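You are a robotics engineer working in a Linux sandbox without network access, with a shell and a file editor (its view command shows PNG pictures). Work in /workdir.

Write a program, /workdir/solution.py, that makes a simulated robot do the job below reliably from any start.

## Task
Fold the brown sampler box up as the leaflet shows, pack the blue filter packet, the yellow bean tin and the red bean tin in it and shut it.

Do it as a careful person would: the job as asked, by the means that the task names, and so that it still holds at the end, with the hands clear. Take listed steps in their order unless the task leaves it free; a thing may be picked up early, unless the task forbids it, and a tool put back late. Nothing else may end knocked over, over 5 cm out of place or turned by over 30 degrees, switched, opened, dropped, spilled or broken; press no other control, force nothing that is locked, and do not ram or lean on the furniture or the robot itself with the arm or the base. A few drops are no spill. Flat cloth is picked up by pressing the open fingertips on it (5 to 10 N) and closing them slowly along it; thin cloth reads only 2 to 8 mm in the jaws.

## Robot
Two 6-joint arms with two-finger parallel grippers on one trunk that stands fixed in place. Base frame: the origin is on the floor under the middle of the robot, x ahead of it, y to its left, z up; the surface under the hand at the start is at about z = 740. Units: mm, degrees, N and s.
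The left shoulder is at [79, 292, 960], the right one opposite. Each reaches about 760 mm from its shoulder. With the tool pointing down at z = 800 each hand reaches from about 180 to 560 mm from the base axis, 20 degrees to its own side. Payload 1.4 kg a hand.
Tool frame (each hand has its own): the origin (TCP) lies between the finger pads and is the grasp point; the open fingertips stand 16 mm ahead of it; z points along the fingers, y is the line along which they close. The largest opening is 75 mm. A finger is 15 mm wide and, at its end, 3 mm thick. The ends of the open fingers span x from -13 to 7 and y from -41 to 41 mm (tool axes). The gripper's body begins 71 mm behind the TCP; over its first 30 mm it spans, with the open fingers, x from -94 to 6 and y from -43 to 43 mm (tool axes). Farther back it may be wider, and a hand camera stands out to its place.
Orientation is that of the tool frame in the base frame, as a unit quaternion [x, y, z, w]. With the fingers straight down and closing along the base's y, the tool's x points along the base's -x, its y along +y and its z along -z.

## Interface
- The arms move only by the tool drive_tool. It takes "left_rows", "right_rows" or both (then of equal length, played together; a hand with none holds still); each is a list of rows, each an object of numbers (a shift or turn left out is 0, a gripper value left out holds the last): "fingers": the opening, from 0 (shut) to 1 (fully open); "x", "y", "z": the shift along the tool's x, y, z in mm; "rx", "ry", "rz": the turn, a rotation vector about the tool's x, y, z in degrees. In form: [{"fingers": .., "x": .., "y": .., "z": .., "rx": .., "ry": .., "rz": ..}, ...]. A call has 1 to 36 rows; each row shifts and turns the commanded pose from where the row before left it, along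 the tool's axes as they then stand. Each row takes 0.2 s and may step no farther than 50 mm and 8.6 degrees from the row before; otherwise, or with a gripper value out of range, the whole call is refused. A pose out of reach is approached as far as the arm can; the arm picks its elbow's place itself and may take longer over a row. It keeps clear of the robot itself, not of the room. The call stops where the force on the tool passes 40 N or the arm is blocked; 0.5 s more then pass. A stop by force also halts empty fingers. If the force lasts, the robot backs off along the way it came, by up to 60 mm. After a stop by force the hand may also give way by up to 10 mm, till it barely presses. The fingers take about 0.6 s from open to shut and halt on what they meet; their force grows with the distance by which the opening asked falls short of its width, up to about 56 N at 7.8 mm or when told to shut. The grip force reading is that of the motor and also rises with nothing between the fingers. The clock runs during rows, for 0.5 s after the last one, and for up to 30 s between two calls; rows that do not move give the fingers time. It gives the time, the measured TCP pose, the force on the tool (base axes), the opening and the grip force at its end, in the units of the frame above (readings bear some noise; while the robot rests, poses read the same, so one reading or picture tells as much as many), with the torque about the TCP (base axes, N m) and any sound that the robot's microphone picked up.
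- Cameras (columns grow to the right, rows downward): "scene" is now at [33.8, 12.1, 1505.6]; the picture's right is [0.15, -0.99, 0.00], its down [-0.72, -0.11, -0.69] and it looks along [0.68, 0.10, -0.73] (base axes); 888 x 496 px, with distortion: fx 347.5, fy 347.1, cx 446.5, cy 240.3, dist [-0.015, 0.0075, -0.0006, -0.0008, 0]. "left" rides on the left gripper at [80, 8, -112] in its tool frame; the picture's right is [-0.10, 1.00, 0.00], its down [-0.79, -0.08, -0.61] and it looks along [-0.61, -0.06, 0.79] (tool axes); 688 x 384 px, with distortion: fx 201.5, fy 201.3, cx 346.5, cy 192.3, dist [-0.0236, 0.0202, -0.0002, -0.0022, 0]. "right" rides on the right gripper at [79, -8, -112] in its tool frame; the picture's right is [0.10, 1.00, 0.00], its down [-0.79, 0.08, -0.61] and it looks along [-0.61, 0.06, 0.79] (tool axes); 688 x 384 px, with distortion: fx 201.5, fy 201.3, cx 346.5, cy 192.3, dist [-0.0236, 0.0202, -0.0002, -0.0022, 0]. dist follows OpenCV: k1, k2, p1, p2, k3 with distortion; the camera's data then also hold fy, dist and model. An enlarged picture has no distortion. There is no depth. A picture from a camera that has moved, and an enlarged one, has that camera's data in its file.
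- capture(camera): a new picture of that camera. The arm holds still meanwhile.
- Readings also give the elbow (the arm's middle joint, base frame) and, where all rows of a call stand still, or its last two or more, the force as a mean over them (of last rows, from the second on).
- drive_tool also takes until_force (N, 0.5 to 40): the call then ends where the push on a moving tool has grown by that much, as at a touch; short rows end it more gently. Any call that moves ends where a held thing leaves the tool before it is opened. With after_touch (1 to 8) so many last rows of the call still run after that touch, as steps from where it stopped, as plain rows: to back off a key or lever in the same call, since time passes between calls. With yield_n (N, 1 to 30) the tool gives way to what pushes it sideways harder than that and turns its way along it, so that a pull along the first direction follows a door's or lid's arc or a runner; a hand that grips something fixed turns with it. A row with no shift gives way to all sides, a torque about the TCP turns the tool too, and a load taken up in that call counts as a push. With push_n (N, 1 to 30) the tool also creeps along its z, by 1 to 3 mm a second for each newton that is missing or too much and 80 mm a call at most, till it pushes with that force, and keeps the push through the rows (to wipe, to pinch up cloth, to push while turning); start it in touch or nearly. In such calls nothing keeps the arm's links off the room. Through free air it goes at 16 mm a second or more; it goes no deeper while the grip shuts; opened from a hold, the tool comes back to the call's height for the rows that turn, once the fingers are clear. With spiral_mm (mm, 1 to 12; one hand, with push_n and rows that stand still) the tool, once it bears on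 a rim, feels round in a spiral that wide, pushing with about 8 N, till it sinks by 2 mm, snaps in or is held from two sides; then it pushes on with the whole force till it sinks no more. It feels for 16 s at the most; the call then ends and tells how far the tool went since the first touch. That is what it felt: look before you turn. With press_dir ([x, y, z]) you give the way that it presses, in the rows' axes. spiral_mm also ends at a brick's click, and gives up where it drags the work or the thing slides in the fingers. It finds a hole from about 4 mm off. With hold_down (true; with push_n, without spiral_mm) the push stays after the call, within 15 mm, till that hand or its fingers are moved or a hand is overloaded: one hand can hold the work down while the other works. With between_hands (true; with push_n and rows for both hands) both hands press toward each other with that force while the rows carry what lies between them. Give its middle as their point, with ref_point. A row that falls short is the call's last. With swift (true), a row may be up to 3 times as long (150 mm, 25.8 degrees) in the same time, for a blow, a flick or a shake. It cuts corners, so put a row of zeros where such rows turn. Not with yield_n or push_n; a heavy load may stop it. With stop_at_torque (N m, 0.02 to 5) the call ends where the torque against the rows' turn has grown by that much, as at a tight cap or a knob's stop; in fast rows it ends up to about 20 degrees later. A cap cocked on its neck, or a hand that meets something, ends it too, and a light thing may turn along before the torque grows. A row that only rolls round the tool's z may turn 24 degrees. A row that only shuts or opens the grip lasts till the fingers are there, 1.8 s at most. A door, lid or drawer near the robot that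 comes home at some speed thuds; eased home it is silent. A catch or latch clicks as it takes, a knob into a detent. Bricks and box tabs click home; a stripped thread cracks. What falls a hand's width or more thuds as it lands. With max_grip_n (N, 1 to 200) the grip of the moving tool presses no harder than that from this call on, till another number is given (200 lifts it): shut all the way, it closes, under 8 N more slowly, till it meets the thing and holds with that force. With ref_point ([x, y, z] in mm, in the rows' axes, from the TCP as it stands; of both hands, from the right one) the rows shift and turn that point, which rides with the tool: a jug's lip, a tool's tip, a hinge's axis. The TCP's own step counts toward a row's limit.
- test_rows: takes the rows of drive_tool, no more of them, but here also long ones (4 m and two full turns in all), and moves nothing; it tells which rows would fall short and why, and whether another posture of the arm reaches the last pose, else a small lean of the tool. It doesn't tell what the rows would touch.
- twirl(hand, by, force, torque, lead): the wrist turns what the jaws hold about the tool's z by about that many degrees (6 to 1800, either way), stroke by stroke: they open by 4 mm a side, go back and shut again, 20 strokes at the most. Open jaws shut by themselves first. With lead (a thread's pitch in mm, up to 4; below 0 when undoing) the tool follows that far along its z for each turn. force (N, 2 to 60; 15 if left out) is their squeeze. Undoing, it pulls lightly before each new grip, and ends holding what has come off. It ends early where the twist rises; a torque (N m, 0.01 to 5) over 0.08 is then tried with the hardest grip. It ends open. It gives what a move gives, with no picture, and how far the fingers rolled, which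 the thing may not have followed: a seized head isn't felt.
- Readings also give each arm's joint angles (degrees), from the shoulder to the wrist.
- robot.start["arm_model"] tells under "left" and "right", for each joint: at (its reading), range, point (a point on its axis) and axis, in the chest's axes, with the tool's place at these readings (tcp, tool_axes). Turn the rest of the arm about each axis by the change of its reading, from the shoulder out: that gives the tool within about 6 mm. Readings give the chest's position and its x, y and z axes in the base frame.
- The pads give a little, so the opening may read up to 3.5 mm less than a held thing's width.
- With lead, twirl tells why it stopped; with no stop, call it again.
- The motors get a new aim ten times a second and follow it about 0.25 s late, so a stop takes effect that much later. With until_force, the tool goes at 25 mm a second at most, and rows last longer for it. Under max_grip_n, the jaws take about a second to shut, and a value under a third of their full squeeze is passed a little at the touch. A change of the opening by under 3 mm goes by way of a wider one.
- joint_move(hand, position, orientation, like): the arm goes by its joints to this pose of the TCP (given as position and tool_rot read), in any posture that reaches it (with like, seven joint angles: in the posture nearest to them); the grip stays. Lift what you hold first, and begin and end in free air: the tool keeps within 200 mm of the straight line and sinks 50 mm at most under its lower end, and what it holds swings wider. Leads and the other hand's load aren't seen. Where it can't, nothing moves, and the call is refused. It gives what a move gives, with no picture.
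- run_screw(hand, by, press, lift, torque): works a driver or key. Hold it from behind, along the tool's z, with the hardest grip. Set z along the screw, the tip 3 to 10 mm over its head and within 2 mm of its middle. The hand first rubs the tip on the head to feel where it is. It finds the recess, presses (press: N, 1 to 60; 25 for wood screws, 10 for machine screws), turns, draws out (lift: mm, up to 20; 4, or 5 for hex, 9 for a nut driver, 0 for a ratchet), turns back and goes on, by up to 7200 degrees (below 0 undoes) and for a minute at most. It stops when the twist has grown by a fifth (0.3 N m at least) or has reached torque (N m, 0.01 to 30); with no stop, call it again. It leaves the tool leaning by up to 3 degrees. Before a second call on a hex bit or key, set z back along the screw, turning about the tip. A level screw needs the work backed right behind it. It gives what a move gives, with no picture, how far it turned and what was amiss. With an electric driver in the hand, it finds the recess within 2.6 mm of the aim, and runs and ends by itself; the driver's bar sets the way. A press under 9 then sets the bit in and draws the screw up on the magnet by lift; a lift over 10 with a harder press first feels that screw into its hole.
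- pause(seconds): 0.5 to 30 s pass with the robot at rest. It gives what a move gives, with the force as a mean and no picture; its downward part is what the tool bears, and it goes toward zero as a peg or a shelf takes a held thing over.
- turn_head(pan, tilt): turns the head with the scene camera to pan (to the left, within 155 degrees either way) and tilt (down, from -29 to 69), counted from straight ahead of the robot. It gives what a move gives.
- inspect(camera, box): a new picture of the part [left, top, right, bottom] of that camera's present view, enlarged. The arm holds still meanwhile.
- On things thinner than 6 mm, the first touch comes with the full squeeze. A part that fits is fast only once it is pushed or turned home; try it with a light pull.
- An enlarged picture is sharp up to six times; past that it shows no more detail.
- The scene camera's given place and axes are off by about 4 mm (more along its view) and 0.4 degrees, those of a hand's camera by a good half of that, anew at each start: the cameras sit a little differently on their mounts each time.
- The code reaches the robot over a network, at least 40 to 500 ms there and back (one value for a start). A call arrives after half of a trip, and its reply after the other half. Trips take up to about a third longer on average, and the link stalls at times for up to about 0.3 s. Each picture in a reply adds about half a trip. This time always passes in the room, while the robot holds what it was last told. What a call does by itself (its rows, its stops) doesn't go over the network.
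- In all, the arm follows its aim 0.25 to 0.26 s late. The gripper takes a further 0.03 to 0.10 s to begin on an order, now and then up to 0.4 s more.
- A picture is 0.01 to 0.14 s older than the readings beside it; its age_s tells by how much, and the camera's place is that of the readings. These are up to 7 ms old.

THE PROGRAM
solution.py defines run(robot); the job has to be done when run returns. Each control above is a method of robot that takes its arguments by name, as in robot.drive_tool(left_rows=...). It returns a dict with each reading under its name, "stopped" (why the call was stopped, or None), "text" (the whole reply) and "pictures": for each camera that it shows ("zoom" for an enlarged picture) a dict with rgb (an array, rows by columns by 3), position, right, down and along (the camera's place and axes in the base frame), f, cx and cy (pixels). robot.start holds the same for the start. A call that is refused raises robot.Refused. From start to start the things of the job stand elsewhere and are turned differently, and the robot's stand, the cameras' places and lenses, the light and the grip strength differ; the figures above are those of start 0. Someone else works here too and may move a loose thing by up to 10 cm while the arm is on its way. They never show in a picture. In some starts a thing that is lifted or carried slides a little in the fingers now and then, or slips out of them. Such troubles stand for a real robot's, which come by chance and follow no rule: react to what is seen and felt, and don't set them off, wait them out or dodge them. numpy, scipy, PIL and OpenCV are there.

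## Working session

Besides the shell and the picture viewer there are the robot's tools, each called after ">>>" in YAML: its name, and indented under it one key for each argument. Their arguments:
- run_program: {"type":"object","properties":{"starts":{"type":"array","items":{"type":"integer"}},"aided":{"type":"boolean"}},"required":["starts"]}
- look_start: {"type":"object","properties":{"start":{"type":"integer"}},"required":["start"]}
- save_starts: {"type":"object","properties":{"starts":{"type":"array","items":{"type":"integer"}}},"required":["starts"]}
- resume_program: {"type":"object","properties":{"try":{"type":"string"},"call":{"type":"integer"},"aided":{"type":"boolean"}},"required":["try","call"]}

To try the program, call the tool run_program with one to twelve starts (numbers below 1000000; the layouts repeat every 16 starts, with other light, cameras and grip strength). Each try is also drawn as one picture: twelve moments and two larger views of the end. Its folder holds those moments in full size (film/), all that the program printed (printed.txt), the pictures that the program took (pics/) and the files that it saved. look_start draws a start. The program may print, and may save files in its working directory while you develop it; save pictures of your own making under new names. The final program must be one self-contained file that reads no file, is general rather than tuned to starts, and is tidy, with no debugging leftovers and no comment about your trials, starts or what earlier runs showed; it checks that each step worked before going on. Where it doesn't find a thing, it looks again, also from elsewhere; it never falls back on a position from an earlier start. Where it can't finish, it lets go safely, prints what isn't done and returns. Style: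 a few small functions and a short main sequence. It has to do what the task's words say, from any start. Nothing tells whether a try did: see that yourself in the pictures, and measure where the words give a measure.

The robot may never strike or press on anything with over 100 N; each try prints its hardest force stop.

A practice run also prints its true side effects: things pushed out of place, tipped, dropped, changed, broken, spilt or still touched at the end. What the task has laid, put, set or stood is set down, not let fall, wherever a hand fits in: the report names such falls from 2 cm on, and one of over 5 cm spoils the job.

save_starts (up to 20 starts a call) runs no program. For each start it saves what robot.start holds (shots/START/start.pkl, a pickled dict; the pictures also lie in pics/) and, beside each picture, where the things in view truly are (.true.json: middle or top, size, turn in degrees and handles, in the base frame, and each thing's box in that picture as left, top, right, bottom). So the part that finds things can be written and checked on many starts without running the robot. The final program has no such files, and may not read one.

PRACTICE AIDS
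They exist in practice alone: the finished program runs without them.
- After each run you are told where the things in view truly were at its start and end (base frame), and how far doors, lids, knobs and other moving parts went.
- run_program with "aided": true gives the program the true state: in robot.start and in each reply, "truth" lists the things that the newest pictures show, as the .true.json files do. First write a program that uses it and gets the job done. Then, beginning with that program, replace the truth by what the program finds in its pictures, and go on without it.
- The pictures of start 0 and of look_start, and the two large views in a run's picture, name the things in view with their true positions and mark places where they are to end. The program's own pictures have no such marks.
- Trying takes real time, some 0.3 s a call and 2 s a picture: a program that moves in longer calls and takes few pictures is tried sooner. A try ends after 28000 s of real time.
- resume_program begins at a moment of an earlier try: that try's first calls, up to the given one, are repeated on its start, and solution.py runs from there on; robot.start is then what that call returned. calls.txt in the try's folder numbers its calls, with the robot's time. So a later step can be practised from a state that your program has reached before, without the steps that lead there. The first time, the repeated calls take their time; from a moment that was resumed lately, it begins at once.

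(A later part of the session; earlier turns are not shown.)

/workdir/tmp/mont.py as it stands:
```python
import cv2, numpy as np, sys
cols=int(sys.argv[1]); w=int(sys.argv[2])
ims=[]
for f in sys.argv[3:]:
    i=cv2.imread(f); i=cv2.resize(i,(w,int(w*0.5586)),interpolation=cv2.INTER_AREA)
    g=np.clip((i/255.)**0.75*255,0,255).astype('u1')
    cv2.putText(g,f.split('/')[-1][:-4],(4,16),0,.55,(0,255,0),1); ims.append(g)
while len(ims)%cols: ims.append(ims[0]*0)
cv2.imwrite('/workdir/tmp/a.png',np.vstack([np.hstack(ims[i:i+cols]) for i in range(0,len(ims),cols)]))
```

>>> run_program:
  starts: [168,169,170,171,173,175,176,177,179,181,182,183]

```text
start 168: the program ran to its end; ended at 1043 s after 666 calls; force stops 0; side effects: none; picture: runs/069_start168/film.png
truly, at the start (base frame, mm): brown sampler box middle [452.0, -92.0, 741.0], turned 142.0 degrees; blue filter packet middle [680.0, 117.0, 749.0], turned 70.0 degrees; brown sampler box inside top [451.0, -94.0, 743.0], turned 142.0 degrees; yellow bean tin middle [563.0, 219.0, 750.0], turned -133.0 degrees; red bean tin middle [432.0, 173.0, 750.0], turned 125.0 degrees; brown sampler box right back ear middle [291.0, -117.0, 741.0], turned to 0.0 degrees (shut 90.0, open 0.0); brown sampler box right side middle [362.0, -23.0, 741.0], turned to 0.0 degrees (shut 90.0, open 0.0); brown sampler box back wall middle [380.0, -186.0, 741.0], turned to -0.0 degrees (shut 90.0, open 0.0); brown sampler box right lid wing middle [227.0, -216.0, 741.0], turned to 0.0 degrees (shut 90.0, open 0.0); brown sampler box right front ear middle [434.0, 70.0, 741.0], turned to -0.0 degrees (shut 90.0, open 0.0); brown sampler box lid middle [311.0, -276.0, 741.0], turned to -0.0 degrees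 (shut 90.0, open 0.0); brown sampler box left back ear middle [470.0, -255.0, 741.0], turned to 0.0 degrees (shut 90.0, open 0.0); brown sampler box front wall middle [524.0, 1.0, 741.0], turned to -0.0 degrees (shut 90.0, open 0.0); brown sampler box left side middle [542.0, -162.0, 741.0], turned to -0.0 degrees (shut 90.0, open 0.0); brown sampler box left lid wing middle [390.0, -341.0, 741.0], turned to 0.0 degrees (shut 90.0, open 0.0); brown sampler box inner wall middle [560.0, 48.0, 741.0], turned to -0.0 degrees (shut 90.0, open 0.0)
truly, at the end (base frame, mm): brown sampler box middle [421.0, 26.0, 741.0], turned -179.0 degrees; blue filter packet middle [386.0, 56.0, 752.0], turned 90.0 degrees; brown sampler box inside top [421.0, 24.0, 743.0], turned -179.0 degrees; yellow bean tin middle [462.0, 54.0, 753.0], turned -72.0 degrees; red bean tin middle [420.0, -15.0, 753.0], turned 111.0 degrees
truly, parts that move: brown sampler box right back ear turns from 90 (shut) to 0 (open) degrees: 0 at the start, -73.2 to 146.9 on the way, 85.4 at the end; brown sampler box right side turns from 90 (shut) to 0 (open) degrees: 0 at the start, 0 to 159.3 on the way, 89.6 at the end; brown sampler box back wall turns from 90 (shut) to 0 (open) degrees: -0 at the start, -2 to 39.6 on the way, 39.6 at the end; brown sampler box right lid wing turns from 90 (shut) to 0 (open) degrees: 0 at the start, 0 to 166.1 on the way, 90.1 at the end; brown sampler box right front ear turns from 90 (shut) to 0 (open) degrees: -0 at the start, -73.2 to 145.1 on the way, 89.6 at the end; brown sampler box lid turns from 90 (shut) to 0 (open) degrees: -0 at the start, -1.5 to 93.5 on the way, 93.2 at the end; brown sampler box left back ear turns from 90 (shut) to 0 (open) degrees: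 0 at the start, -65.1 to 160.1 on the way, 94.7 at the end; brown sampler box front wall turns from 90 (shut) to 0 (open) degrees: -0 at the start, -0.3 to 91.1 on the way, 89.5 at the end

start 169: the program ran to its end; ended at 1418 s after 733 calls; force stops 1, the hardest at 40 N; side effects: none; picture: runs/069_start169/film.png
truly, at the start (base frame, mm): brown sampler box middle [370.0, -31.0, 741.0], turned 152.0 degrees; blue filter packet middle [227.0, 332.0, 749.0], turned -118.0 degrees; brown sampler box inside top [369.0, -33.0, 743.0], turned 152.0 degrees; yellow bean tin middle [529.0, 209.0, 750.0], turned -116.0 degrees; red bean tin middle [225.0, 161.0, 750.0], turned 45.0 degrees; brown sampler box right front ear middle [326.0, 126.0, 741.0], turned to -0.0 degrees (shut 90.0, open 0.0); brown sampler box right side middle [270.0, 23.0, 741.0], turned to 0.0 degrees (shut 90.0, open 0.0); brown sampler box right back ear middle [215.0, -81.0, 741.0], turned to 0.0 degrees (shut 90.0, open 0.0); brown sampler box back wall middle [314.0, -135.0, 741.0], turned to -0.0 degrees (shut 90.0, open 0.0); brown sampler box inner wall middle [454.0, 125.0, 741.0], turned to -0.0 degrees (shut 90.0, open 0.0); brown sampler box wall top middle [440.0, 99.0, 741.0], turned to -0.0 degrees (shut 90.0, open 0.0); brown sampler box front wall middle [426.0, 73.0, 741.0], turned to -0.0 degrees (shut 90.0, open 0.0); brown sampler box right lid wing middle [168.0, -189.0, 741.0], turned to 0.0 degrees (shut 90.0, open 0.0); brown sampler box lid middle [260.0, -235.0, 741.0], turned to 0.0 degrees (shut 90.0, open 0.0); brown sampler box left side middle [470.0, -85.0, 741.0], turned to 0.0 degrees (shut 90.0, open 0.0); brown sampler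 box left back ear middle [414.0, -188.0, 741.0], turned to 0.0 degrees (shut 90.0, open 0.0)
truly, at the end (base frame, mm): brown sampler box middle [381.0, 27.0, 741.0], turned -179.0 degrees; blue filter packet middle [345.0, 57.0, 752.0], turned -89.0 degrees; brown sampler box inside top [381.0, 25.0, 743.0], turned -179.0 degrees; yellow bean tin middle [420.0, 57.0, 753.0], turned -145.0 degrees; red bean tin middle [379.0, -13.0, 753.0], turned 1.0 degrees; brown sampler box wall top middle [380.0, 115.0, 795.0], turned to 81.7 degrees (shut 90.0, open 0.0)
truly, parts that move: brown sampler box right front ear turns from 90 (shut) to 0 (open) degrees: -0 at the start, -68.5 to 148.8 on the way, 89.6 at the end; brown sampler box right side turns from 90 (shut) to 0 (open) degrees: 0 at the start, 0 to 157.8 on the way, 89.6 at the end; brown sampler box right back ear turns from 90 (shut) to 0 (open) degrees: 0 at the start, -68.4 to 144.3 on the way, 84.9 at the end; brown sampler box back wall turns from 90 (shut) to 0 (open) degrees: -0 at the start, -2.1 to 39.7 on the way, 39.5 at the end; brown sampler box inner wall turns from 90 (shut) to 0 (open) degrees: -0 at the start, -1.3 to 109.4 on the way, 97.5 at the end; brown sampler box wall top turns from 90 (shut) to 0 (open) degrees: -0 at the start, -0 to 97.8 on the way, 81.7 at the end; brown sampler box front wall turns from 90 (shut) to 0 (open) degrees: -0 at the start, -0.2 to 90.6 on the way, 89.5 at the end; brown sampler box right lid wing turns from 90 (shut) to 0 (open) degrees: 0 at the start, 0 to 166.7 on the way, 89.6 at the end

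start 170: the program ran to its end; ended at 1170 s after 638 calls; force stops 1, the hardest at 40 N; side effects: none; picture: runs/069_start170/film.png
truly, at the start (base frame, mm): brown sampler box middle [314.0, -264.0, 741.0], turned 156.0 degrees; blue filter packet middle [545.0, 106.0, 749.0], turned -144.0 degrees; brown sampler box inside top [313.0, -265.0, 743.0], turned 156.0 degrees; yellow bean tin middle [235.0, 114.0, 750.0], turned 67.0 degrees; red bean tin middle [478.0, -42.0, 750.0], turned 164.0 degrees; brown sampler box front wall middle [362.0, -156.0, 741.0], turned to -0.0 degrees (shut 90.0, open 0.0); brown sampler box wall top middle [374.0, -128.0, 741.0], turned to -0.0 degrees (shut 90.0, open 0.0); brown sampler box inner wall middle [386.0, -101.0, 741.0], turned to -0.0 degrees (shut 90.0, open 0.0); brown sampler box right front ear middle [259.0, -110.0, 741.0], turned to -0.0 degrees (shut 90.0, open 0.0); brown sampler box right side middle [210.0, -217.0, 741.0], turned to 0.0 degrees (shut 90.0, open 0.0); brown sampler box left front ear middle [465.0, -203.0, 741.0], turned to -0.0 degrees (shut 90.0, open 0.0); brown sampler box left side middle [417.0, -310.0, 741.0], turned to -0.0 degrees (shut 90.0, open 0.0); brown sampler box back wall middle [265.0, -371.0, 741.0], turned to -0.0 degrees (shut 90.0, open 0.0); brown sampler box right back ear middle [162.0, -325.0, 741.0], turned to 0.0 degrees (shut 90.0, open 0.0); brown sampler box left back ear middle [369.0, -417.0, 741.0], turned to 0.0 degrees (shut 90.0, open 0.0); brown sampler box lid middle [219.0, -475.0, 741.0], turned to 0.0 degrees (shut 90.0, open 0.0)
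truly, at the end (base frame, mm): brown sampler box middle [366.0, 29.0, 741.0], turned -178.0 degrees; blue filter packet middle [330.0, 57.0, 752.0], turned -88.0 degrees; brown sampler box inside top [366.0, 27.0, 743.0], turned -178.0 degrees; yellow bean tin middle [402.0, 57.0, 753.0], turned 159.0 degrees; red bean tin middle [366.0, -14.0, 753.0], turned 106.0 degrees; leaflet middle [597.0, -519.0, 873.0], turned -102.0 degrees; brown sampler box wall top middle [363.0, 117.0, 795.0], turned to 80.0 degrees (shut 90.0, open 0.0); brown sampler box front wall middle [363.0, 120.0, 768.0], turned to 89.6 degrees (shut 90.0, open 0.0)
truly, parts that move: brown sampler box front wall turns from 90 (shut) to 0 (open) degrees: -0 at the start, -0.3 to 91 on the way, 89.6 at the end; brown sampler box wall top turns from 90 (shut) to 0 (open) degrees: -0 at the start, -0 to 97.2 on the way, 80 at the end; brown sampler box inner wall turns from 90 (shut) to 0 (open) degrees: -0 at the start, -0.2 to 111.7 on the way, 99.1 at the end; brown sampler box right front ear turns from 90 (shut) to 0 (open) degrees: -0 at the start, -64.4 to 147 on the way, 89.6 at the end; brown sampler box right side turns from 90 (shut) to 0 (open) degrees: 0 at the start, 0 to 156.5 on the way, 89.6 at the end; brown sampler box left front ear turns from 90 (shut) to 0 (open) degrees: -0 at the start, -31.9 to 149 on the way, 89.6 at the end; brown sampler box left side turns from 90 (shut) to 0 (open) degrees: -0 at the start, -0 to 147.8 on the way, 89.6 at the end; brown sampler box back wall turns from 90 (shut) to 0 (open) degrees: -0 at the start, -0.9 to 39.7 on the way, 39.7 at the end

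start 171: the program ran to its end; ended at 1216 s after 652 calls; force stops 0; side effects: none; picture: runs/069_start171/film.png
truly, at the start (base frame, mm): brown sampler box middle [508.0, 17.0, 741.0], turned 168.0 degrees; blue filter packet middle [741.0, 184.0, 749.0], turned 130.0 degrees; brown sampler box inside top [508.0, 16.0, 743.0], turned 168.0 degrees; yellow bean tin middle [483.0, 330.0, 750.0], turned -110.0 degrees; red bean tin middle [691.0, 287.0, 750.0], turned -110.0 degrees; brown sampler box right front ear middle [421.0, 156.0, 741.0], turned to -0.0 degrees (shut 90.0, open 0.0); brown sampler box right back ear middle [373.0, -75.0, 741.0], turned to 0.0 degrees (shut 90.0, open 0.0); brown sampler box right side middle [397.0, 41.0, 741.0], turned to 0.0 degrees (shut 90.0, open 0.0); brown sampler box wall top middle [538.0, 162.0, 741.0], turned to -0.0 degrees (shut 90.0, open 0.0); brown sampler box inner wall middle [544.0, 191.0, 741.0], turned to -0.0 degrees (shut 90.0, open 0.0); brown sampler box front wall middle [532.0, 133.0, 741.0], turned to -0.0 degrees (shut 90.0, open 0.0); brown sampler box right lid wing middle [359.0, -191.0, 741.0], turned to 0.0 degrees (shut 90.0, open 0.0); brown sampler box back wall middle [484.0, -98.0, 741.0], turned to -0.0 degrees (shut 90.0, open 0.0); brown sampler box lid middle [461.0, -209.0, 741.0], turned to 0.0 degrees (shut 90.0, open 0.0); brown sampler box left front ear middle [643.0, 109.0, 741.0], turned to -0.0 degrees (shut 90.0, open 0.0); brown sampler box left back ear middle [594.0, -121.0, 741.0], turned to 0.0 degrees (shut 90.0, open 0.0)
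truly, at the end (base frame, mm): brown sampler box middle [423.0, 23.0, 741.0], turned -178.0 degrees; blue filter packet middle [389.0, 54.0, 752.0], turned 93.0 degrees; brown sampler box inside top [423.0, 22.0, 743.0], turned -178.0 degrees; yellow bean tin middle [460.0, 52.0, 753.0], turned -65.0 degrees; red bean tin middle [422.0, -15.0, 753.0], turned -110.0 degrees
truly, parts that move: brown sampler box right front ear turns from 90 (shut) to 0 (open) degrees: -0 at the start, -59.2 to 150.1 on the way, 89.6 at the end; brown sampler box right back ear turns from 90 (shut) to 0 (open) degrees: 0 at the start, -59.2 to 139.7 on the way, 84.8 at the end; brown sampler box right side turns from 90 (shut) to 0 (open) degrees: 0 at the start, 0 to 154.9 on the way, 89.6 at the end; brown sampler box wall top turns from 90 (shut) to 0 (open) degrees: -0 at the start, -0 to 91.7 on the way, 79.6 at the end; brown sampler box inner wall turns from 90 (shut) to 0 (open) degrees: -0 at the start, -0.3 to 110.9 on the way, 99.5 at the end; brown sampler box front wall turns from 90 (shut) to 0 (open) degrees: -0 at the start, -1 to 91 on the way, 89.6 at the end; brown sampler box right lid wing turns from 90 (shut) to 0 (open) degrees: 0 at the start, 0 to 166.2 on the way, 90.2 at the end; brown sampler box back wall turns from 90 (shut) to 0 (open) degrees: -0 at the start, -0.8 to 39.7 on the way, 39.7 at the end

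start 173: the program ran to its end; ended at 1286 s after 699 calls; force stops 1, the hardest at 40 N; side effects: none; picture: runs/069_start173/film.png
truly, at the start (base frame, mm): brown sampler box middle [422.0, -241.0, 741.0], turned 164.0 degrees; blue filter packet middle [451.0, 220.0, 749.0], turned 8.0 degrees; brown sampler box inside top [422.0, -243.0, 743.0], turned 164.0 degrees; yellow bean tin middle [463.0, 128.0, 750.0], turned -31.0 degrees; red bean tin middle [625.0, 106.0, 750.0], turned 63.0 degrees; brown sampler box right side middle [313.0, -210.0, 741.0], turned to 0.0 degrees (shut 90.0, open 0.0); brown sampler box right front ear middle [346.0, -97.0, 741.0], turned to -0.0 degrees (shut 90.0, open 0.0); brown sampler box front wall middle [455.0, -128.0, 741.0], turned to -0.0 degrees (shut 90.0, open 0.0); brown sampler box wall top middle [463.0, -99.0, 741.0], turned to -0.0 degrees (shut 90.0, open 0.0); brown sampler box inner wall middle [471.0, -71.0, 741.0], turned to -0.0 degrees (shut 90.0, open 0.0); brown sampler box right back ear middle [281.0, -323.0, 741.0], turned to 0.0 degrees (shut 90.0, open 0.0); brown sampler box back wall middle [389.0, -355.0, 741.0], turned to -0.0 degrees (shut 90.0, open 0.0); brown sampler box left side middle [531.0, -273.0, 741.0], turned to 0.0 degrees (shut 90.0, open 0.0); brown sampler box left front ear middle [563.0, -160.0, 741.0], turned to -0.0 degrees (shut 90.0, open 0.0); brown sampler box left back ear middle [498.0, -386.0, 741.0], turned to 0.0 degrees (shut 90.0, open 0.0); brown sampler box right lid wing middle [258.0, -438.0, 741.0], turned to 0.0 degrees (shut 90.0, open 0.0)
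truly, at the end (base frame, mm): brown sampler box middle [385.0, 33.0, 741.0], turned -179.0 degrees; blue filter packet middle [353.0, 64.0, 752.0], turned 92.0 degrees; brown sampler box inside top [385.0, 31.0, 743.0], turned -179.0 degrees; yellow bean tin middle [423.0, 61.0, 753.0], turned 1.0 degrees; red bean tin middle [383.0, -10.0, 753.0], turned 19.0 degrees; brown sampler box wall top middle [383.0, 121.0, 795.0], turned to 80.2 degrees (shut 90.0, open 0.0)
truly, parts that move: brown sampler box right side turns from 90 (shut) to 0 (open) degrees: 0 at the start, 0 to 158.9 on the way, 89.7 at the end; brown sampler box right front ear turns from 90 (shut) to 0 (open) degrees: -0 at the start, -71.8 to 146.6 on the way, 89.6 at the end; brown sampler box front wall turns from 90 (shut) to 0 (open) degrees: -0 at the start, -0.4 to 90.7 on the way, 89.6 at the end; brown sampler box wall top turns from 90 (shut) to 0 (open) degrees: -0 at the start, -0 to 97.3 on the way, 80.2 at the end; brown sampler box inner wall turns from 90 (shut) to 0 (open) degrees: -0 at the start, -0.2 to 111.2 on the way, 98.9 at the end; brown sampler box right back ear turns from 90 (shut) to 0 (open) degrees: 0 at the start, -71.8 to 143.2 on the way, 84.7 at the end; brown sampler box back wall turns from 90 (shut) to 0 (open) degrees: -0 at the start, -2.1 to 39.1 on the way, 39.1 at the end; brown sampler box left side turns from 90 (shut) to 0 (open) degrees: 0 at the start, 0 to 152.2 on the way, 89.8 at the end

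start 175: the program ran to its end; ended at 1181 s after 683 calls; force stops 0; side effects: none; picture: runs/069_start175/film.png
truly, at the start (base frame, mm): brown sampler box middle [455.0, -279.0, 741.0], turned 162.0 degrees; blue filter packet middle [589.0, 167.0, 749.0], turned -114.0 degrees; brown sampler box inside top [455.0, -280.0, 743.0], turned 162.0 degrees; yellow bean tin middle [455.0, 151.0, 750.0], turned -142.0 degrees; red bean tin middle [444.0, 31.0, 750.0], turned 98.0 degrees; brown sampler box right side middle [348.0, -244.0, 741.0], turned to -0.0 degrees (shut 90.0, open 0.0); brown sampler box right front ear middle [384.0, -132.0, 741.0], turned to -0.0 degrees (shut 90.0, open 0.0); brown sampler box right back ear middle [312.0, -356.0, 741.0], turned to 0.0 degrees (shut 90.0, open 0.0); brown sampler box front wall middle [492.0, -166.0, 741.0], turned to -0.0 degrees (shut 90.0, open 0.0); brown sampler box wall top middle [501.0, -137.0, 741.0], turned to -0.0 degrees (shut 90.0, open 0.0); brown sampler box inner wall middle [510.0, -109.0, 741.0], turned to -0.0 degrees (shut 90.0, open 0.0); brown sampler box back wall middle [419.0, -391.0, 741.0], turned to -0.0 degrees (shut 90.0, open 0.0); brown sampler box right lid wing middle [286.0, -471.0, 741.0], turned to 0.0 degrees (shut 90.0, open 0.0); brown sampler box left side middle [563.0, -313.0, 741.0], turned to -0.0 degrees (shut 90.0, open 0.0); brown sampler box left front ear middle [599.0, -201.0, 741.0], turned to -0.0 degrees (shut 90.0, open 0.0); brown sampler box lid middle [385.0, -499.0, 741.0], turned to 0.0 degrees (shut 90.0, open 0.0)
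truly, at the end (base frame, mm): brown sampler box middle [421.0, 14.0, 741.0], turned -178.0 degrees; blue filter packet middle [385.0, 43.0, 752.0], turned -88.0 degrees; brown sampler box inside top [421.0, 13.0, 743.0], turned -178.0 degrees; yellow bean tin middle [461.0, 44.0, 753.0], turned -95.0 degrees; red bean tin middle [420.0, -25.0, 753.0], turned 70.0 degrees
truly, parts that move: brown sampler box right side turns from 90 (shut) to 0 (open) degrees: -0 at the start, -0 to 149.5 on the way, 89.6 at the end; brown sampler box right front ear turns from 90 (shut) to 0 (open) degrees: -0 at the start, -39.5 to 145.4 on the way, 89.6 at the end; brown sampler box right back ear turns from 90 (shut) to 0 (open) degrees: 0 at the start, -39.4 to 143.8 on the way, 84.8 at the end; brown sampler box front wall turns from 90 (shut) to 0 (open) degrees: -0 at the start, -0.3 to 91.1 on the way, 89.5 at the end; brown sampler box wall top turns from 90 (shut) to 0 (open) degrees: -0 at the start, -0 to 96.9 on the way, 81.5 at the end; brown sampler box inner wall turns from 90 (shut) to 0 (open) degrees: -0 at the start, -0 to 111 on the way, 97.7 at the end; brown sampler box back wall turns from 90 (shut) to 0 (open) degrees: -0 at the start, -1.9 to 39.6 on the way, 39.5 at the end; brown sampler box right lid wing turns from 90 (shut) to 0 (open) degrees: 0 at the start, 0 to 164.7 on the way, 89.3 at the end

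start 176: the program ran to its end; ended at 1028 s after 648 calls; force stops 0; side effects: none; picture: runs/069_start176/film.png
truly, at the start (base frame, mm): brown sampler box middle [498.0, -94.0, 741.0], turned 160.0 degrees; blue filter packet middle [612.0, 196.0, 749.0], turned -138.0 degrees; brown sampler box inside top [497.0, -96.0, 743.0], turned 160.0 degrees; yellow bean tin middle [403.0, 151.0, 750.0], turned 87.0 degrees; red bean tin middle [701.0, 77.0, 750.0], turned -99.0 degrees; brown sampler box right back ear middle [352.0, -167.0, 741.0], turned to 0.0 degrees (shut 90.0, open 0.0); brown sampler box right front ear middle [431.0, 55.0, 741.0], turned to -0.0 degrees (shut 90.0, open 0.0); brown sampler box right side middle [391.0, -56.0, 741.0], turned to 0.0 degrees (shut 90.0, open 0.0); brown sampler box right lid wing middle [322.0, -281.0, 741.0], turned to 0.0 degrees (shut 90.0, open 0.0); brown sampler box back wall middle [458.0, -205.0, 741.0], turned to -0.0 degrees (shut 90.0, open 0.0); brown sampler box wall top middle [548.0, 46.0, 741.0], turned to -0.0 degrees (shut 90.0, open 0.0); brown sampler box inner wall middle [558.0, 73.0, 741.0], turned to -0.0 degrees (shut 90.0, open 0.0); brown sampler box front wall middle [538.0, 17.0, 741.0], turned to -0.0 degrees (shut 90.0, open 0.0); brown sampler box lid middle [420.0, -312.0, 741.0], turned to 0.0 degrees (shut 90.0, open 0.0); brown sampler box left back ear middle [565.0, -243.0, 741.0], turned to 0.0 degrees (shut 90.0, open 0.0); brown sampler box lid flap middle [384.0, -414.0, 741.0], turned to 0.0 degrees (shut 90.0, open 0.0)
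truly, at the end (base frame, mm): brown sampler box middle [433.0, 27.0, 741.0], turned -176.0 degrees; blue filter packet middle [398.0, 56.0, 752.0], turned -87.0 degrees; brown sampler box inside top [433.0, 26.0, 743.0], turned -176.0 degrees; yellow bean tin middle [468.0, 57.0, 753.0], turned 171.0 degrees; red bean tin middle [433.0, -14.0, 753.0], turned 160.0 degrees
truly, parts that move: brown sampler box right back ear turns from 90 (shut) to 0 (open) degrees: 0 at the start, -66.5 to 145.4 on the way, 84.9 at the end; brown sampler box right front ear turns from 90 (shut) to 0 (open) degrees: -0 at the start, -66.5 to 146.6 on the way, 89.6 at the end; brown sampler box right side turns from 90 (shut) to 0 (open) degrees: 0 at the start, 0 to 157.2 on the way, 89.6 at the end; brown sampler box right lid wing turns from 90 (shut) to 0 (open) degrees: 0 at the start, 0 to 164.8 on the way, 90.4 at the end; brown sampler box back wall turns from 90 (shut) to 0 (open) degrees: -0 at the start, -2.1 to 90.5 on the way, 88.1 at the end; brown sampler box wall top turns from 90 (shut) to 0 (open) degrees: -0 at the start, -0 to 98 on the way, 80.2 at the end; brown sampler box inner wall turns from 90 (shut) to 0 (open) degrees: -0 at the start, -0 to 111.1 on the way, 98.9 at the end; brown sampler box front wall turns from 90 (shut) to 0 (open) degrees: -0 at the start, -0.3 to 91.2 on the way, 89.6 at the end

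start 177: the program ran to its end; ended at 1206 s after 657 calls; force stops 0; side effects: none; picture: runs/069_start177/film.png
truly, at the start (base frame, mm): brown sampler box middle [494.0, -131.0, 741.0], turned 155.0 degrees; blue filter packet middle [517.0, 203.0, 749.0], turned -158.0 degrees; brown sampler box inside top [494.0, -133.0, 743.0], turned 155.0 degrees; yellow bean tin middle [377.0, 123.0, 750.0], turned -130.0 degrees; red bean tin middle [712.0, 174.0, 750.0], turned -141.0 degrees; brown sampler box right side middle [392.0, -84.0, 741.0], turned to 0.0 degrees (shut 90.0, open 0.0); brown sampler box right back ear middle [343.0, -191.0, 741.0], turned to 0.0 degrees (shut 90.0, open 0.0); brown sampler box back wall middle [445.0, -239.0, 741.0], turned to -0.0 degrees (shut 90.0, open 0.0); brown sampler box right front ear middle [441.0, 23.0, 741.0], turned to -0.0 degrees (shut 90.0, open 0.0); brown sampler box right lid wing middle [303.0, -301.0, 741.0], turned to 0.0 degrees (shut 90.0, open 0.0); brown sampler box lid middle [398.0, -341.0, 741.0], turned to 0.0 degrees (shut 90.0, open 0.0); brown sampler box front wall middle [544.0, -24.0, 741.0], turned to -0.0 degrees (shut 90.0, open 0.0); brown sampler box wall top middle [557.0, 3.0, 741.0], turned to -0.0 degrees (shut 90.0, open 0.0); brown sampler box inner wall middle [569.0, 30.0, 741.0], turned to -0.0 degrees (shut 90.0, open 0.0); brown sampler box left side middle [597.0, -179.0, 741.0], turned to -0.0 degrees (shut 90.0, open 0.0); brown sampler box left back ear middle [548.0, -285.0, 741.0], turned to 0.0 degrees (shut 90.0, open 0.0)
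truly, at the end (base frame, mm): brown sampler box middle [415.0, 40.0, 741.0], turned -177.0 degrees; blue filter packet middle [382.0, 68.0, 752.0], turned -87.0 degrees; brown sampler box inside top [415.0, 38.0, 743.0], turned -177.0 degrees; yellow bean tin middle [453.0, 69.0, 753.0], turned -53.0 degrees; red bean tin middle [414.0, -4.0, 753.0], turned 132.0 degrees; brown sampler box wall top middle [410.0, 128.0, 795.0], turned to 80.5 degrees (shut 90.0, open 0.0)
truly, parts that move: brown sampler box right side turns from 90 (shut) to 0 (open) degrees: 0 at the start, 0 to 156.7 on the way, 89.6 at the end; brown sampler box right back ear turns from 90 (shut) to 0 (open) degrees: 0 at the start, -64.7 to 142.5 on the way, 85.6 at the end; brown sampler box back wall turns from 90 (shut) to 0 (open) degrees: -0 at the start, -0.6 to 90.5 on the way, 87.8 at the end; brown sampler box right front ear turns from 90 (shut) to 0 (open) degrees: -0 at the start, -64.8 to 146.3 on the way, 89.6 at the end; brown sampler box right lid wing turns from 90 (shut) to 0 (open) degrees: 0 at the start, 0 to 164.9 on the way, 89.6 at the end; brown sampler box lid turns from 90 (shut) to 0 (open) degrees: 0 at the start, -1.5 to 94.1 on the way, 94.1 at the end; brown sampler box front wall turns from 90 (shut) to 0 (open) degrees: -0 at the start, -0.3 to 91.2 on the way, 89.5 at the end; brown sampler box wall top turns from 90 (shut) to 0 (open) degrees: -0 at the start, -0.1 to 98 on the way, 80.5 at the end

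start 179: the program ran to its end; ended at 996 s after 639 calls; force stops 2, the hardest at 40 N; side effects: none; picture: runs/069_start179/film.png
truly, at the start (base frame, mm): brown sampler box middle [377.0, -251.0, 741.0], turned 153.0 degrees; blue filter packet middle [502.0, 27.0, 749.0], turned 120.0 degrees; brown sampler box inside top [376.0, -253.0, 743.0], turned 153.0 degrees; yellow bean tin middle [403.0, 25.0, 750.0], turned 164.0 degrees; red bean tin middle [424.0, 192.0, 750.0], turned -166.0 degrees; brown sampler box right side middle [276.0, -201.0, 741.0], turned to 0.0 degrees (shut 90.0, open 0.0); brown sampler box right back ear middle [223.0, -306.0, 741.0], turned to 0.0 degrees (shut 90.0, open 0.0); brown sampler box back wall middle [324.0, -357.0, 741.0], turned to -0.0 degrees (shut 90.0, open 0.0); brown sampler box right front ear middle [328.0, -96.0, 741.0], turned to -0.0 degrees (shut 90.0, open 0.0); brown sampler box front wall middle [430.0, -145.0, 741.0], turned to -0.0 degrees (shut 90.0, open 0.0); brown sampler box wall top middle [443.0, -119.0, 741.0], turned to -0.0 degrees (shut 90.0, open 0.0); brown sampler box left side middle [478.0, -302.0, 741.0], turned to -0.0 degrees (shut 90.0, open 0.0); brown sampler box inner wall middle [456.0, -92.0, 741.0], turned to -0.0 degrees (shut 90.0, open 0.0); brown sampler box left back ear middle [425.0, -407.0, 741.0], turned to 0.0 degrees (shut 90.0, open 0.0); brown sampler box left front ear middle [531.0, -197.0, 741.0], turned to -0.0 degrees (shut 90.0, open 0.0); brown sampler box right lid wing middle [180.0, -415.0, 741.0], turned to 0.0 degrees (shut 90.0, open 0.0)
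truly, at the end (base frame, mm): brown sampler box middle [374.0, 22.0, 741.0], turned 180.0 degrees; blue filter packet middle [340.0, 52.0, 752.0], turned 90.0 degrees; brown sampler box inside top [374.0, 20.0, 743.0], turned 180.0 degrees; yellow bean tin middle [412.0, 50.0, 753.0], turned -165.0 degrees; red bean tin middle [369.0, -18.0, 753.0], turned 179.0 degrees; brown sampler box wall top middle [374.0, 110.0, 795.0], turned to 81.8 degrees (shut 90.0, open 0.0)
truly, parts that move: brown sampler box right side turns from 90 (shut) to 0 (open) degrees: 0 at the start, 0 to 147.3 on the way, 89.6 at the end; brown sampler box right back ear turns from 90 (shut) to 0 (open) degrees: 0 at the start, -30 to 142.3 on the way, 84.8 at the end; brown sampler box back wall turns from 90 (shut) to 0 (open) degrees: -0 at the start, -2.2 to 39.1 on the way, 39.1 at the end; brown sampler box right front ear turns from 90 (shut) to 0 (open) degrees: -0 at the start, -30 to 147.7 on the way, 89.6 at the end; brown sampler box front wall turns from 90 (shut) to 0 (open) degrees: -0 at the start, -0.3 to 90.7 on the way, 89.5 at the end; brown sampler box wall top turns from 90 (shut) to 0 (open) degrees: -0 at the start, -0 to 96.8 on the way, 81.8 at the end; brown sampler box left side turns from 90 (shut) to 0 (open) degrees: -0 at the start, -0 to 147.1 on the way, 89.6 at the end; brown sampler box inner wall turns from 90 (shut) to 0 (open) degrees: -0 at the start, -0.2 to 108.4 on the way, 97.3 at the end

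start 181: the program ran to its end; ended at 1182 s after 660 calls; force stops 0; side effects: none; picture: runs/069_start181/film.png
truly, at the start (base frame, mm): brown sampler box middle [375.0, -151.0, 741.0], turned 173.0 degrees; blue filter packet middle [500.0, 128.0, 749.0], turned -45.0 degrees; brown sampler box inside top [374.0, -153.0, 743.0], turned 173.0 degrees; yellow bean tin middle [361.0, 109.0, 750.0], turned 153.0 degrees; red bean tin middle [603.0, 160.0, 750.0], turned -102.0 degrees; brown sampler box right side middle [262.0, -137.0, 741.0], turned to -0.0 degrees (shut 90.0, open 0.0); brown sampler box right front ear middle [278.0, -20.0, 741.0], turned to -0.0 degrees (shut 90.0, open 0.0); brown sampler box front wall middle [390.0, -34.0, 741.0], turned to -0.0 degrees (shut 90.0, open 0.0); brown sampler box inner wall middle [398.0, 25.0, 741.0], turned to -0.0 degrees (shut 90.0, open 0.0); brown sampler box right back ear middle [247.0, -253.0, 741.0], turned to 0.0 degrees (shut 90.0, open 0.0); brown sampler box back wall middle [359.0, -269.0, 741.0], turned to -0.0 degrees (shut 90.0, open 0.0); brown sampler box wall top middle [394.0, -4.0, 741.0], turned to -0.0 degrees (shut 90.0, open 0.0); brown sampler box left side middle [487.0, -166.0, 741.0], turned to -0.0 degrees (shut 90.0, open 0.0); brown sampler box left front ear middle [502.0, -50.0, 741.0], turned to -0.0 degrees (shut 90.0, open 0.0); brown sampler box left back ear middle [471.0, -283.0, 741.0], turned to 0.0 degrees (shut 90.0, open 0.0); brown sampler box right lid wing middle [242.0, -371.0, 741.0], turned to 0.0 degrees (shut 90.0, open 0.0)
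truly, at the end (base frame, mm): brown sampler box middle [389.0, 19.0, 741.0], turned 180.0 degrees; blue filter packet middle [353.0, 49.0, 752.0], turned -90.0 degrees; brown sampler box inside top [389.0, 17.0, 743.0], turned 180.0 degrees; yellow bean tin middle [429.0, 47.0, 753.0], turned -133.0 degrees; red bean tin middle [387.0, -22.0, 753.0], turned 169.0 degrees
truly, parts that move: brown sampler box right side turns from 90 (shut) to 0 (open) degrees: -0 at the start, -0 to 155.8 on the way, 89.6 at the end; brown sampler box right front ear turns from 90 (shut) to 0 (open) degrees: -0 at the start, -61.9 to 145.9 on the way, 89.6 at the end; brown sampler box front wall turns from 90 (shut) to 0 (open) degrees: -0 at the start, -0.5 to 91 on the way, 89.5 at the end; brown sampler box inner wall turns from 90 (shut) to 0 (open) degrees: -0 at the start, -0.1 to 111.2 on the way, 97.6 at the end; brown sampler box right back ear turns from 90 (shut) to 0 (open) degrees: 0 at the start, -61.9 to 140.4 on the way, 84.8 at the end; brown sampler box back wall turns from 90 (shut) to 0 (open) degrees: -0 at the start, -2.3 to 39.9 on the way, 39.8 at the end; brown sampler box wall top turns from 90 (shut) to 0 (open) degrees: -0 at the start, -0 to 96.8 on the way, 81.6 at the end; brown sampler box left side turns from 90 (shut) to 0 (open) degrees: -0 at the start, -0 to 153.9 on the way, 91 at the end

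start 182: the program ran to its end; ended at 199 s after 148 calls; force stops 0; side effects: none; picture: runs/069_start182/film.png
truly, at the start (base frame, mm): brown sampler box middle [429.0, -128.0, 741.0], turned 177.0 degrees; blue filter packet middle [647.0, -15.0, 749.0], turned -3.0 degrees; brown sampler box inside top [429.0, -130.0, 743.0], turned 177.0 degrees; yellow bean tin middle [262.0, 92.0, 750.0], turned 103.0 degrees; red bean tin middle [657.0, 79.0, 750.0], turned -140.0 degrees; brown sampler box right side middle [316.0, -122.0, 741.0], turned to 0.0 degrees (shut 90.0, open 0.0); brown sampler box right back ear middle [310.0, -239.0, 741.0], turned to 0.0 degrees (shut 90.0, open 0.0); brown sampler box back wall middle [423.0, -246.0, 741.0], turned to -0.0 degrees (shut 90.0, open 0.0); brown sampler box right front ear middle [323.0, -5.0, 741.0], turned to -0.0 degrees (shut 90.0, open 0.0); brown sampler box inner wall middle [439.0, 49.0, 741.0], turned to -0.0 degrees (shut 90.0, open 0.0); brown sampler box wall top middle [438.0, 20.0, 741.0], turned to -0.0 degrees (shut 90.0, open 0.0); brown sampler box front wall middle [436.0, -10.0, 741.0], turned to -0.0 degrees (shut 90.0, open 0.0); brown sampler box left side middle [542.0, -135.0, 741.0], turned to 0.0 degrees (shut 90.0, open 0.0); brown sampler box right lid wing middle [313.0, -357.0, 741.0], turned to 0.0 degrees (shut 90.0, open 0.0); brown sampler box left back ear middle [535.0, -252.0, 741.0], turned to 0.0 degrees (shut 90.0, open 0.0); brown sampler box lid middle [416.0, -359.0, 741.0], turned to 0.0 degrees (shut 90.0, open 0.0)
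truly, at the end (base frame, mm): brown sampler box middle [424.0, -129.0, 742.0], turned 178.0 degrees; blue filter packet middle [604.0, -20.0, 749.0], turned -1.0 degrees; brown sampler box inside top [424.0, -131.0, 743.0], turned 178.0 degrees; yellow bean tin middle [332.0, 271.0, 750.0], turned 104.0 degrees; red bean tin middle [433.0, 267.0, 750.0], turned -135.0 degrees; brown sampler box right lid wing middle [312.0, -360.0, 741.0], turned to 0.0 degrees (shut 90.0, open 0.0); brown sampler box lid flap middle [411.0, -468.0, 741.0], turned to 0.0 degrees (shut 90.0, open 0.0); brown sampler box lid middle [415.0, -360.0, 741.0], turned to 0.0 degrees (shut 90.0, open 0.0); brown sampler box right back ear middle [306.0, -242.0, 742.0], turned to 0.0 degrees (shut 90.0, open 0.0); brown sampler box left lid wing middle [517.0, -368.0, 741.0], turned to 0.0 degrees (shut 90.0, open 0.0); brown sampler box back wall middle [419.0, -247.0, 742.0], turned to -0.0 degrees (shut 90.0, open 0.0); leaflet middle [653.0, -407.0, 873.0], turned -95.0 degrees; brown sampler box left back ear middle [532.0, -251.0, 742.0], turned to -0.0 degrees (shut 90.0, open 0.0)
truly, parts that move: brown sampler box right side turns from 90 (shut) to 0 (open) degrees: 0 at the start, 0 to 0 on the way, -0 at the end; brown sampler box right back ear turns from 90 (shut) to 0 (open) degrees: 0 at the start, 0 to 0 on the way, 0 at the end; brown sampler box back wall turns from 90 (shut) to 0 (open) degrees: -0 at the start, -0 to -0 on the way, -0 at the end; brown sampler box right front ear turns from 90 (shut) to 0 (open) degrees: -0 at the start, -0 to -0 on the way, 0 at the end; brown sampler box inner wall turns from 90 (shut) to 0 (open) degrees: -0 at the start, -0 to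 -0 on the way, -0 at the end; brown sampler box wall top turns from 90 (shut) to 0 (open) degrees: -0 at the start, -0 to -0 on the way, -0 at the end; brown sampler box front wall turns from 90 (shut) to 0 (open) degrees: -0 at the start, -0 to -0 on the way, 0 at the end; brown sampler box left side turns from 90 (shut) to 0 (open) degrees: 0 at the start, 0 to 0 on the way, 0 at the end
Not done: setting the blue filter packet aside, and all that comes after it

start 183: the program ran to its end; ended at 1185 s after 678 calls; force stops 1, the hardest at 40 N; side effects: none; picture: runs/069_start183/film.png
truly, at the start (base frame, mm): brown sampler box middle [452.0, -240.0, 741.0], turned 163.0 degrees; blue filter packet middle [577.0, 77.0, 749.0], turned -61.0 degrees; brown sampler box inside top [452.0, -241.0, 743.0], turned 163.0 degrees; yellow bean tin middle [370.0, 163.0, 750.0], turned 146.0 degrees; red bean tin middle [362.0, 38.0, 750.0], turned 66.0 degrees; brown sampler box right front ear middle [378.0, -95.0, 741.0], turned to -0.0 degrees (shut 90.0, open 0.0); brown sampler box right side middle [344.0, -207.0, 741.0], turned to 0.0 degrees (shut 90.0, open 0.0); brown sampler box front wall middle [486.0, -126.0, 741.0], turned to -0.0 degrees (shut 90.0, open 0.0); brown sampler box right back ear middle [311.0, -320.0, 741.0], turned to 0.0 degrees (shut 90.0, open 0.0); brown sampler box wall top middle [495.0, -98.0, 741.0], turned to -0.0 degrees (shut 90.0, open 0.0); brown sampler box inner wall middle [503.0, -70.0, 741.0], turned to -0.0 degrees (shut 90.0, open 0.0); brown sampler box back wall middle [419.0, -353.0, 741.0], turned to -0.0 degrees (shut 90.0, open 0.0); brown sampler box left front ear middle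 [594.0, -159.0, 741.0], turned to -0.0 degrees (shut 90.0, open 0.0); brown sampler box left side middle [561.0, -272.0, 741.0], turned to 0.0 degrees (shut 90.0, open 0.0); brown sampler box right lid wing middle [287.0, -435.0, 741.0], turned to 0.0 degrees (shut 90.0, open 0.0); brown sampler box left back ear middle [527.0, -385.0, 741.0], turned to 0.0 degrees (shut 90.0, open 0.0)
truly, at the end (base frame, mm): brown sampler box middle [392.0, 10.0, 741.0], turned -176.0 degrees; blue filter packet middle [356.0, 38.0, 752.0], turned -87.0 degrees; brown sampler box inside top [392.0, 8.0, 743.0], turned -176.0 degrees; yellow bean tin middle [429.0, 42.0, 753.0], turned -150.0 degrees; red bean tin middle [395.0, -31.0, 753.0], turned 38.0 degrees; brown sampler box wall top middle [385.0, 98.0, 795.0], turned to 80.9 degrees (shut 90.0, open 0.0)
truly, parts that move: brown sampler box right front ear turns from 90 (shut) to 0 (open) degrees: -0 at the start, -44.2 to 146.9 on the way, 89.6 at the end; brown sampler box right side turns from 90 (shut) to 0 (open) degrees: 0 at the start, 0 to 150.7 on the way, 89.6 at the end; brown sampler box front wall turns from 90 (shut) to 0 (open) degrees: -0 at the start, -0.3 to 90.7 on the way, 89.5 at the end; brown sampler box right back ear turns from 90 (shut) to 0 (open) degrees: 0 at the start, -44.1 to 142 on the way, 84.7 at the end; brown sampler box wall top turns from 90 (shut) to 0 (open) degrees: -0 at the start, -0 to 97.9 on the way, 80.9 at the end; brown sampler box inner wall turns from 90 (shut) to 0 (open) degrees: -0 at the start, -0.2 to 111.6 on the way, 98.2 at the end; brown sampler box back wall turns from 90 (shut) to 0 (open) degrees: -0 at the start, -2.2 to 39.3 on the way, 39.2 at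 the end; brown sampler box left front ear turns from 90 (shut) to 0 (open) degrees: -0 at the start, -47.3 to 151.9 on the way, 89.6 at the end
```

```bash
cd /workdir; python3 tmp/mont.py 4 440 $(for s in 168 169 170 171 173 175 176 177 179 181 183; do ls runs/069_start$s/pics/*zoom.png | sort -V | tail -1; done); cp tmp/a.png tmp/ends069.png; cat runs/069_start*/printed.txt; sed -n '/^PLACES/,/^def is_packed/p' src/c_steps.py
```

```text
Not done: setting the blue filter packet aside, and all that comes after it
PLACES = {"blue filter packet": (-33, 30, 90), "yellow bean tin": (43, 28, 90), "red bean tin": (0, -40, 0)}


def grip_on(lean, tilt=0, offset=0):
    """The tool's pose on a good, in a frame under the good whose x is the way in which the fingers close."""
    height = 5 + max(0, -lean - 45) + abs(tilt) / 4
    return tool([0, offset, height], [sin(tilt), 0, -cos(tilt)], [0, 1, 0], lean)


PLAIN_GRIP = grip_on(-22)  # the wedge-shaped fingers stand evenly about their tips


def all_grips(name):
    """Ways to take a good that lies very near or very far, the plainest first."""
    choices = product((-22, -32, -40, -46, -50, -5, 10, 25), (0, -4, 4, -8, 8), (0, 4 if "tin" in name else 18))
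    return [grip_on(*choice) for choice in sorted(choices, key=lambda c: abs(c[0] + 22) + 3 * abs(c[1]) + c[2])]


def room_at(bot, scene, name, pose):
    """The room that the left arm has in this pose, and that its fingers and camera have among the other goods."""
    parts = apply(pose, [[0, 42, 16], [0, -42, 16], CAMERA])
    gaps = [(norm(parts - [*other[:2], TABLE + 10], axis=1) - [40, 40, 65]).min()
            for key, other in scene.goods.items() if key != name]
    return min(bot.arms["left"].room(pose), *gaps)


def best_grasp(bot, scene, name, grips):
    """The good's frame and the first of the grips that there is room for, or None."""
    x, y, yaw = scene.goods[name]
    places = [on_table(x, y, yaw + turn) for turn in range(0, 360, 15 if "tin" in name else 180)]
    for grip in grips:
        place = max(places, key=lambda place: room_at(bot, scene, name, place @ grip))
        if room_at(bot, scene, name, place @ grip) > 3:
            return place, grip
    return None


def draw_nearer(bot, scene, name):
    """Hook the shut fingers behind the near end of a good that lies badly for a grasp, and pull it round."""
    arm, (x, y, yaw) = bot.arms["left"], scene.goods[name]
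    heading = np.degrees(np.arctan2(y - arm.base[1], x - arm.base[0]))
    yaw = heading + (50 if "tin" in name else (yaw - heading + 90) % 180 - 90)
    end = 0 if "tin" in name else 18 * np.sign(yaw - heading)
    points = apply(on_table(x, y, yaw), [[across, end, 7] for across in (52, 20, -15)])

    def poses(facing):
        return [arm.within_reach(tool(point, DOWN, rz(heading) @ [0, facing, 0], -22)) for point in points]

    way = poses(best_facing(arm, poses))
    bot.travel("left", way[0], 70)
    bot.go(left=[aim(raised(way[0], 30), width=0), *way, raised(way[-1], 60)], step=12, grip=FULL_GRIP)
    bot.park("left")
    scene.find_goods()


def pick(bot, scene, name, grips):
    """Lift a good with the left hand, watching it on the way down; gives the grip that it took."""
    bot.let_go("left")
    for _ in range(4):
        place, grip = best_grasp(bot, scene, name, grips) or (None, None)
        if place is None:
            raise Trouble(f"the {name} is out of reach")
        bot.travel("left", place @ grip, 75)
        for height in (70, 30):
            bot.go(left=aim(raised(place @ grip, height), width=75), step=15, grip=FULL_GRIP)
            scene.look_at_good(name)
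            x, y, yaw = scene.goods[name]
            if norm(place[:2, 3] - [x, y]) > 15:
                break
            place = on_table(x, y, yaw_of(place) + ("tin" not in name) * ((yaw - yaw_of(place) + 90) % 180 - 90))
        else:
            pose = raised(place @ grip, CARD * scene.in_box(place[:, 3]))
            bot.go(left=[raised(pose, 25), pose], step=7)
            bot.go(left=0, grip=20)
            bot.go(left=raised(pose, 30), step=15)
            check_held(bot, name)
            return grip
    raise Trouble(f"the {name} does not stay put")


def check_held(bot, name):
    bot.arms["left"].holding = "good" if 44 < bot.width("left") < 60 else None
    if not bot.arms["left"].holding:
        raise Trouble(f"the {name} is not in the fingers")


def put(bot, scene, name, place, grip):
    """Carry the held good to the place, no higher than needed, set it down and let go."""
    pose, start = place @ grip, bot.goal("left")
    height = 68 if scene.in_box(pose[:, 3]) or scene.in_box(start[:, 3]) else 30
    bot.go(left=[raised(start, max(0, pose[2, 3] + height - start[2, 3])), raised(pose, height)], step=25)
    check_held(bot, name)
    bot.go(left=[raised(pose, 12), raised(pose, 1)], step=10)
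    bot.release("left")
    scene.goods[name] = np.r_[place[:2, 3], yaw_of(place)]
    scene.look_at_good(name)


def is_aside(bot, scene, name):
    return scene.goods[name][1] > scene.row - 20 and best_grasp(bot, scene, name, [PLAIN_GRIP]) is not None


def set_aside(bot, scene, name):
    """Move a good out of the way of the folding, to a free place on the left that is in easy reach."""
    if best_grasp(bot, scene, name, all_grips(name)) is None:
        return draw_nearer(bot, scene, name)
    grip = pick(bot, scene, name, all_grips(name))
    others = np.array([good[:2] for key, good in scene.goods.items() if key != name])
    now = yaw_of(bot.goal("left") @ inv(grip))
    places = [on_table(x, scene.row, now + turn) for x in range(int(max(scene.near + 48, 320)), 600, 10)
              if norm(others - [x, scene.row], axis=1).min() > 88 for turn in sorted(range(-150, 151, 15), key=abs)]
    place = max(places, key=lambda place: min(8, room_at(bot, scene, name, place @ grip),
                                              room_at(bot, scene, name, place @ PLAIN_GRIP)))
    put(bot, scene, name, place, grip)


def is_packed(scene, name):
```

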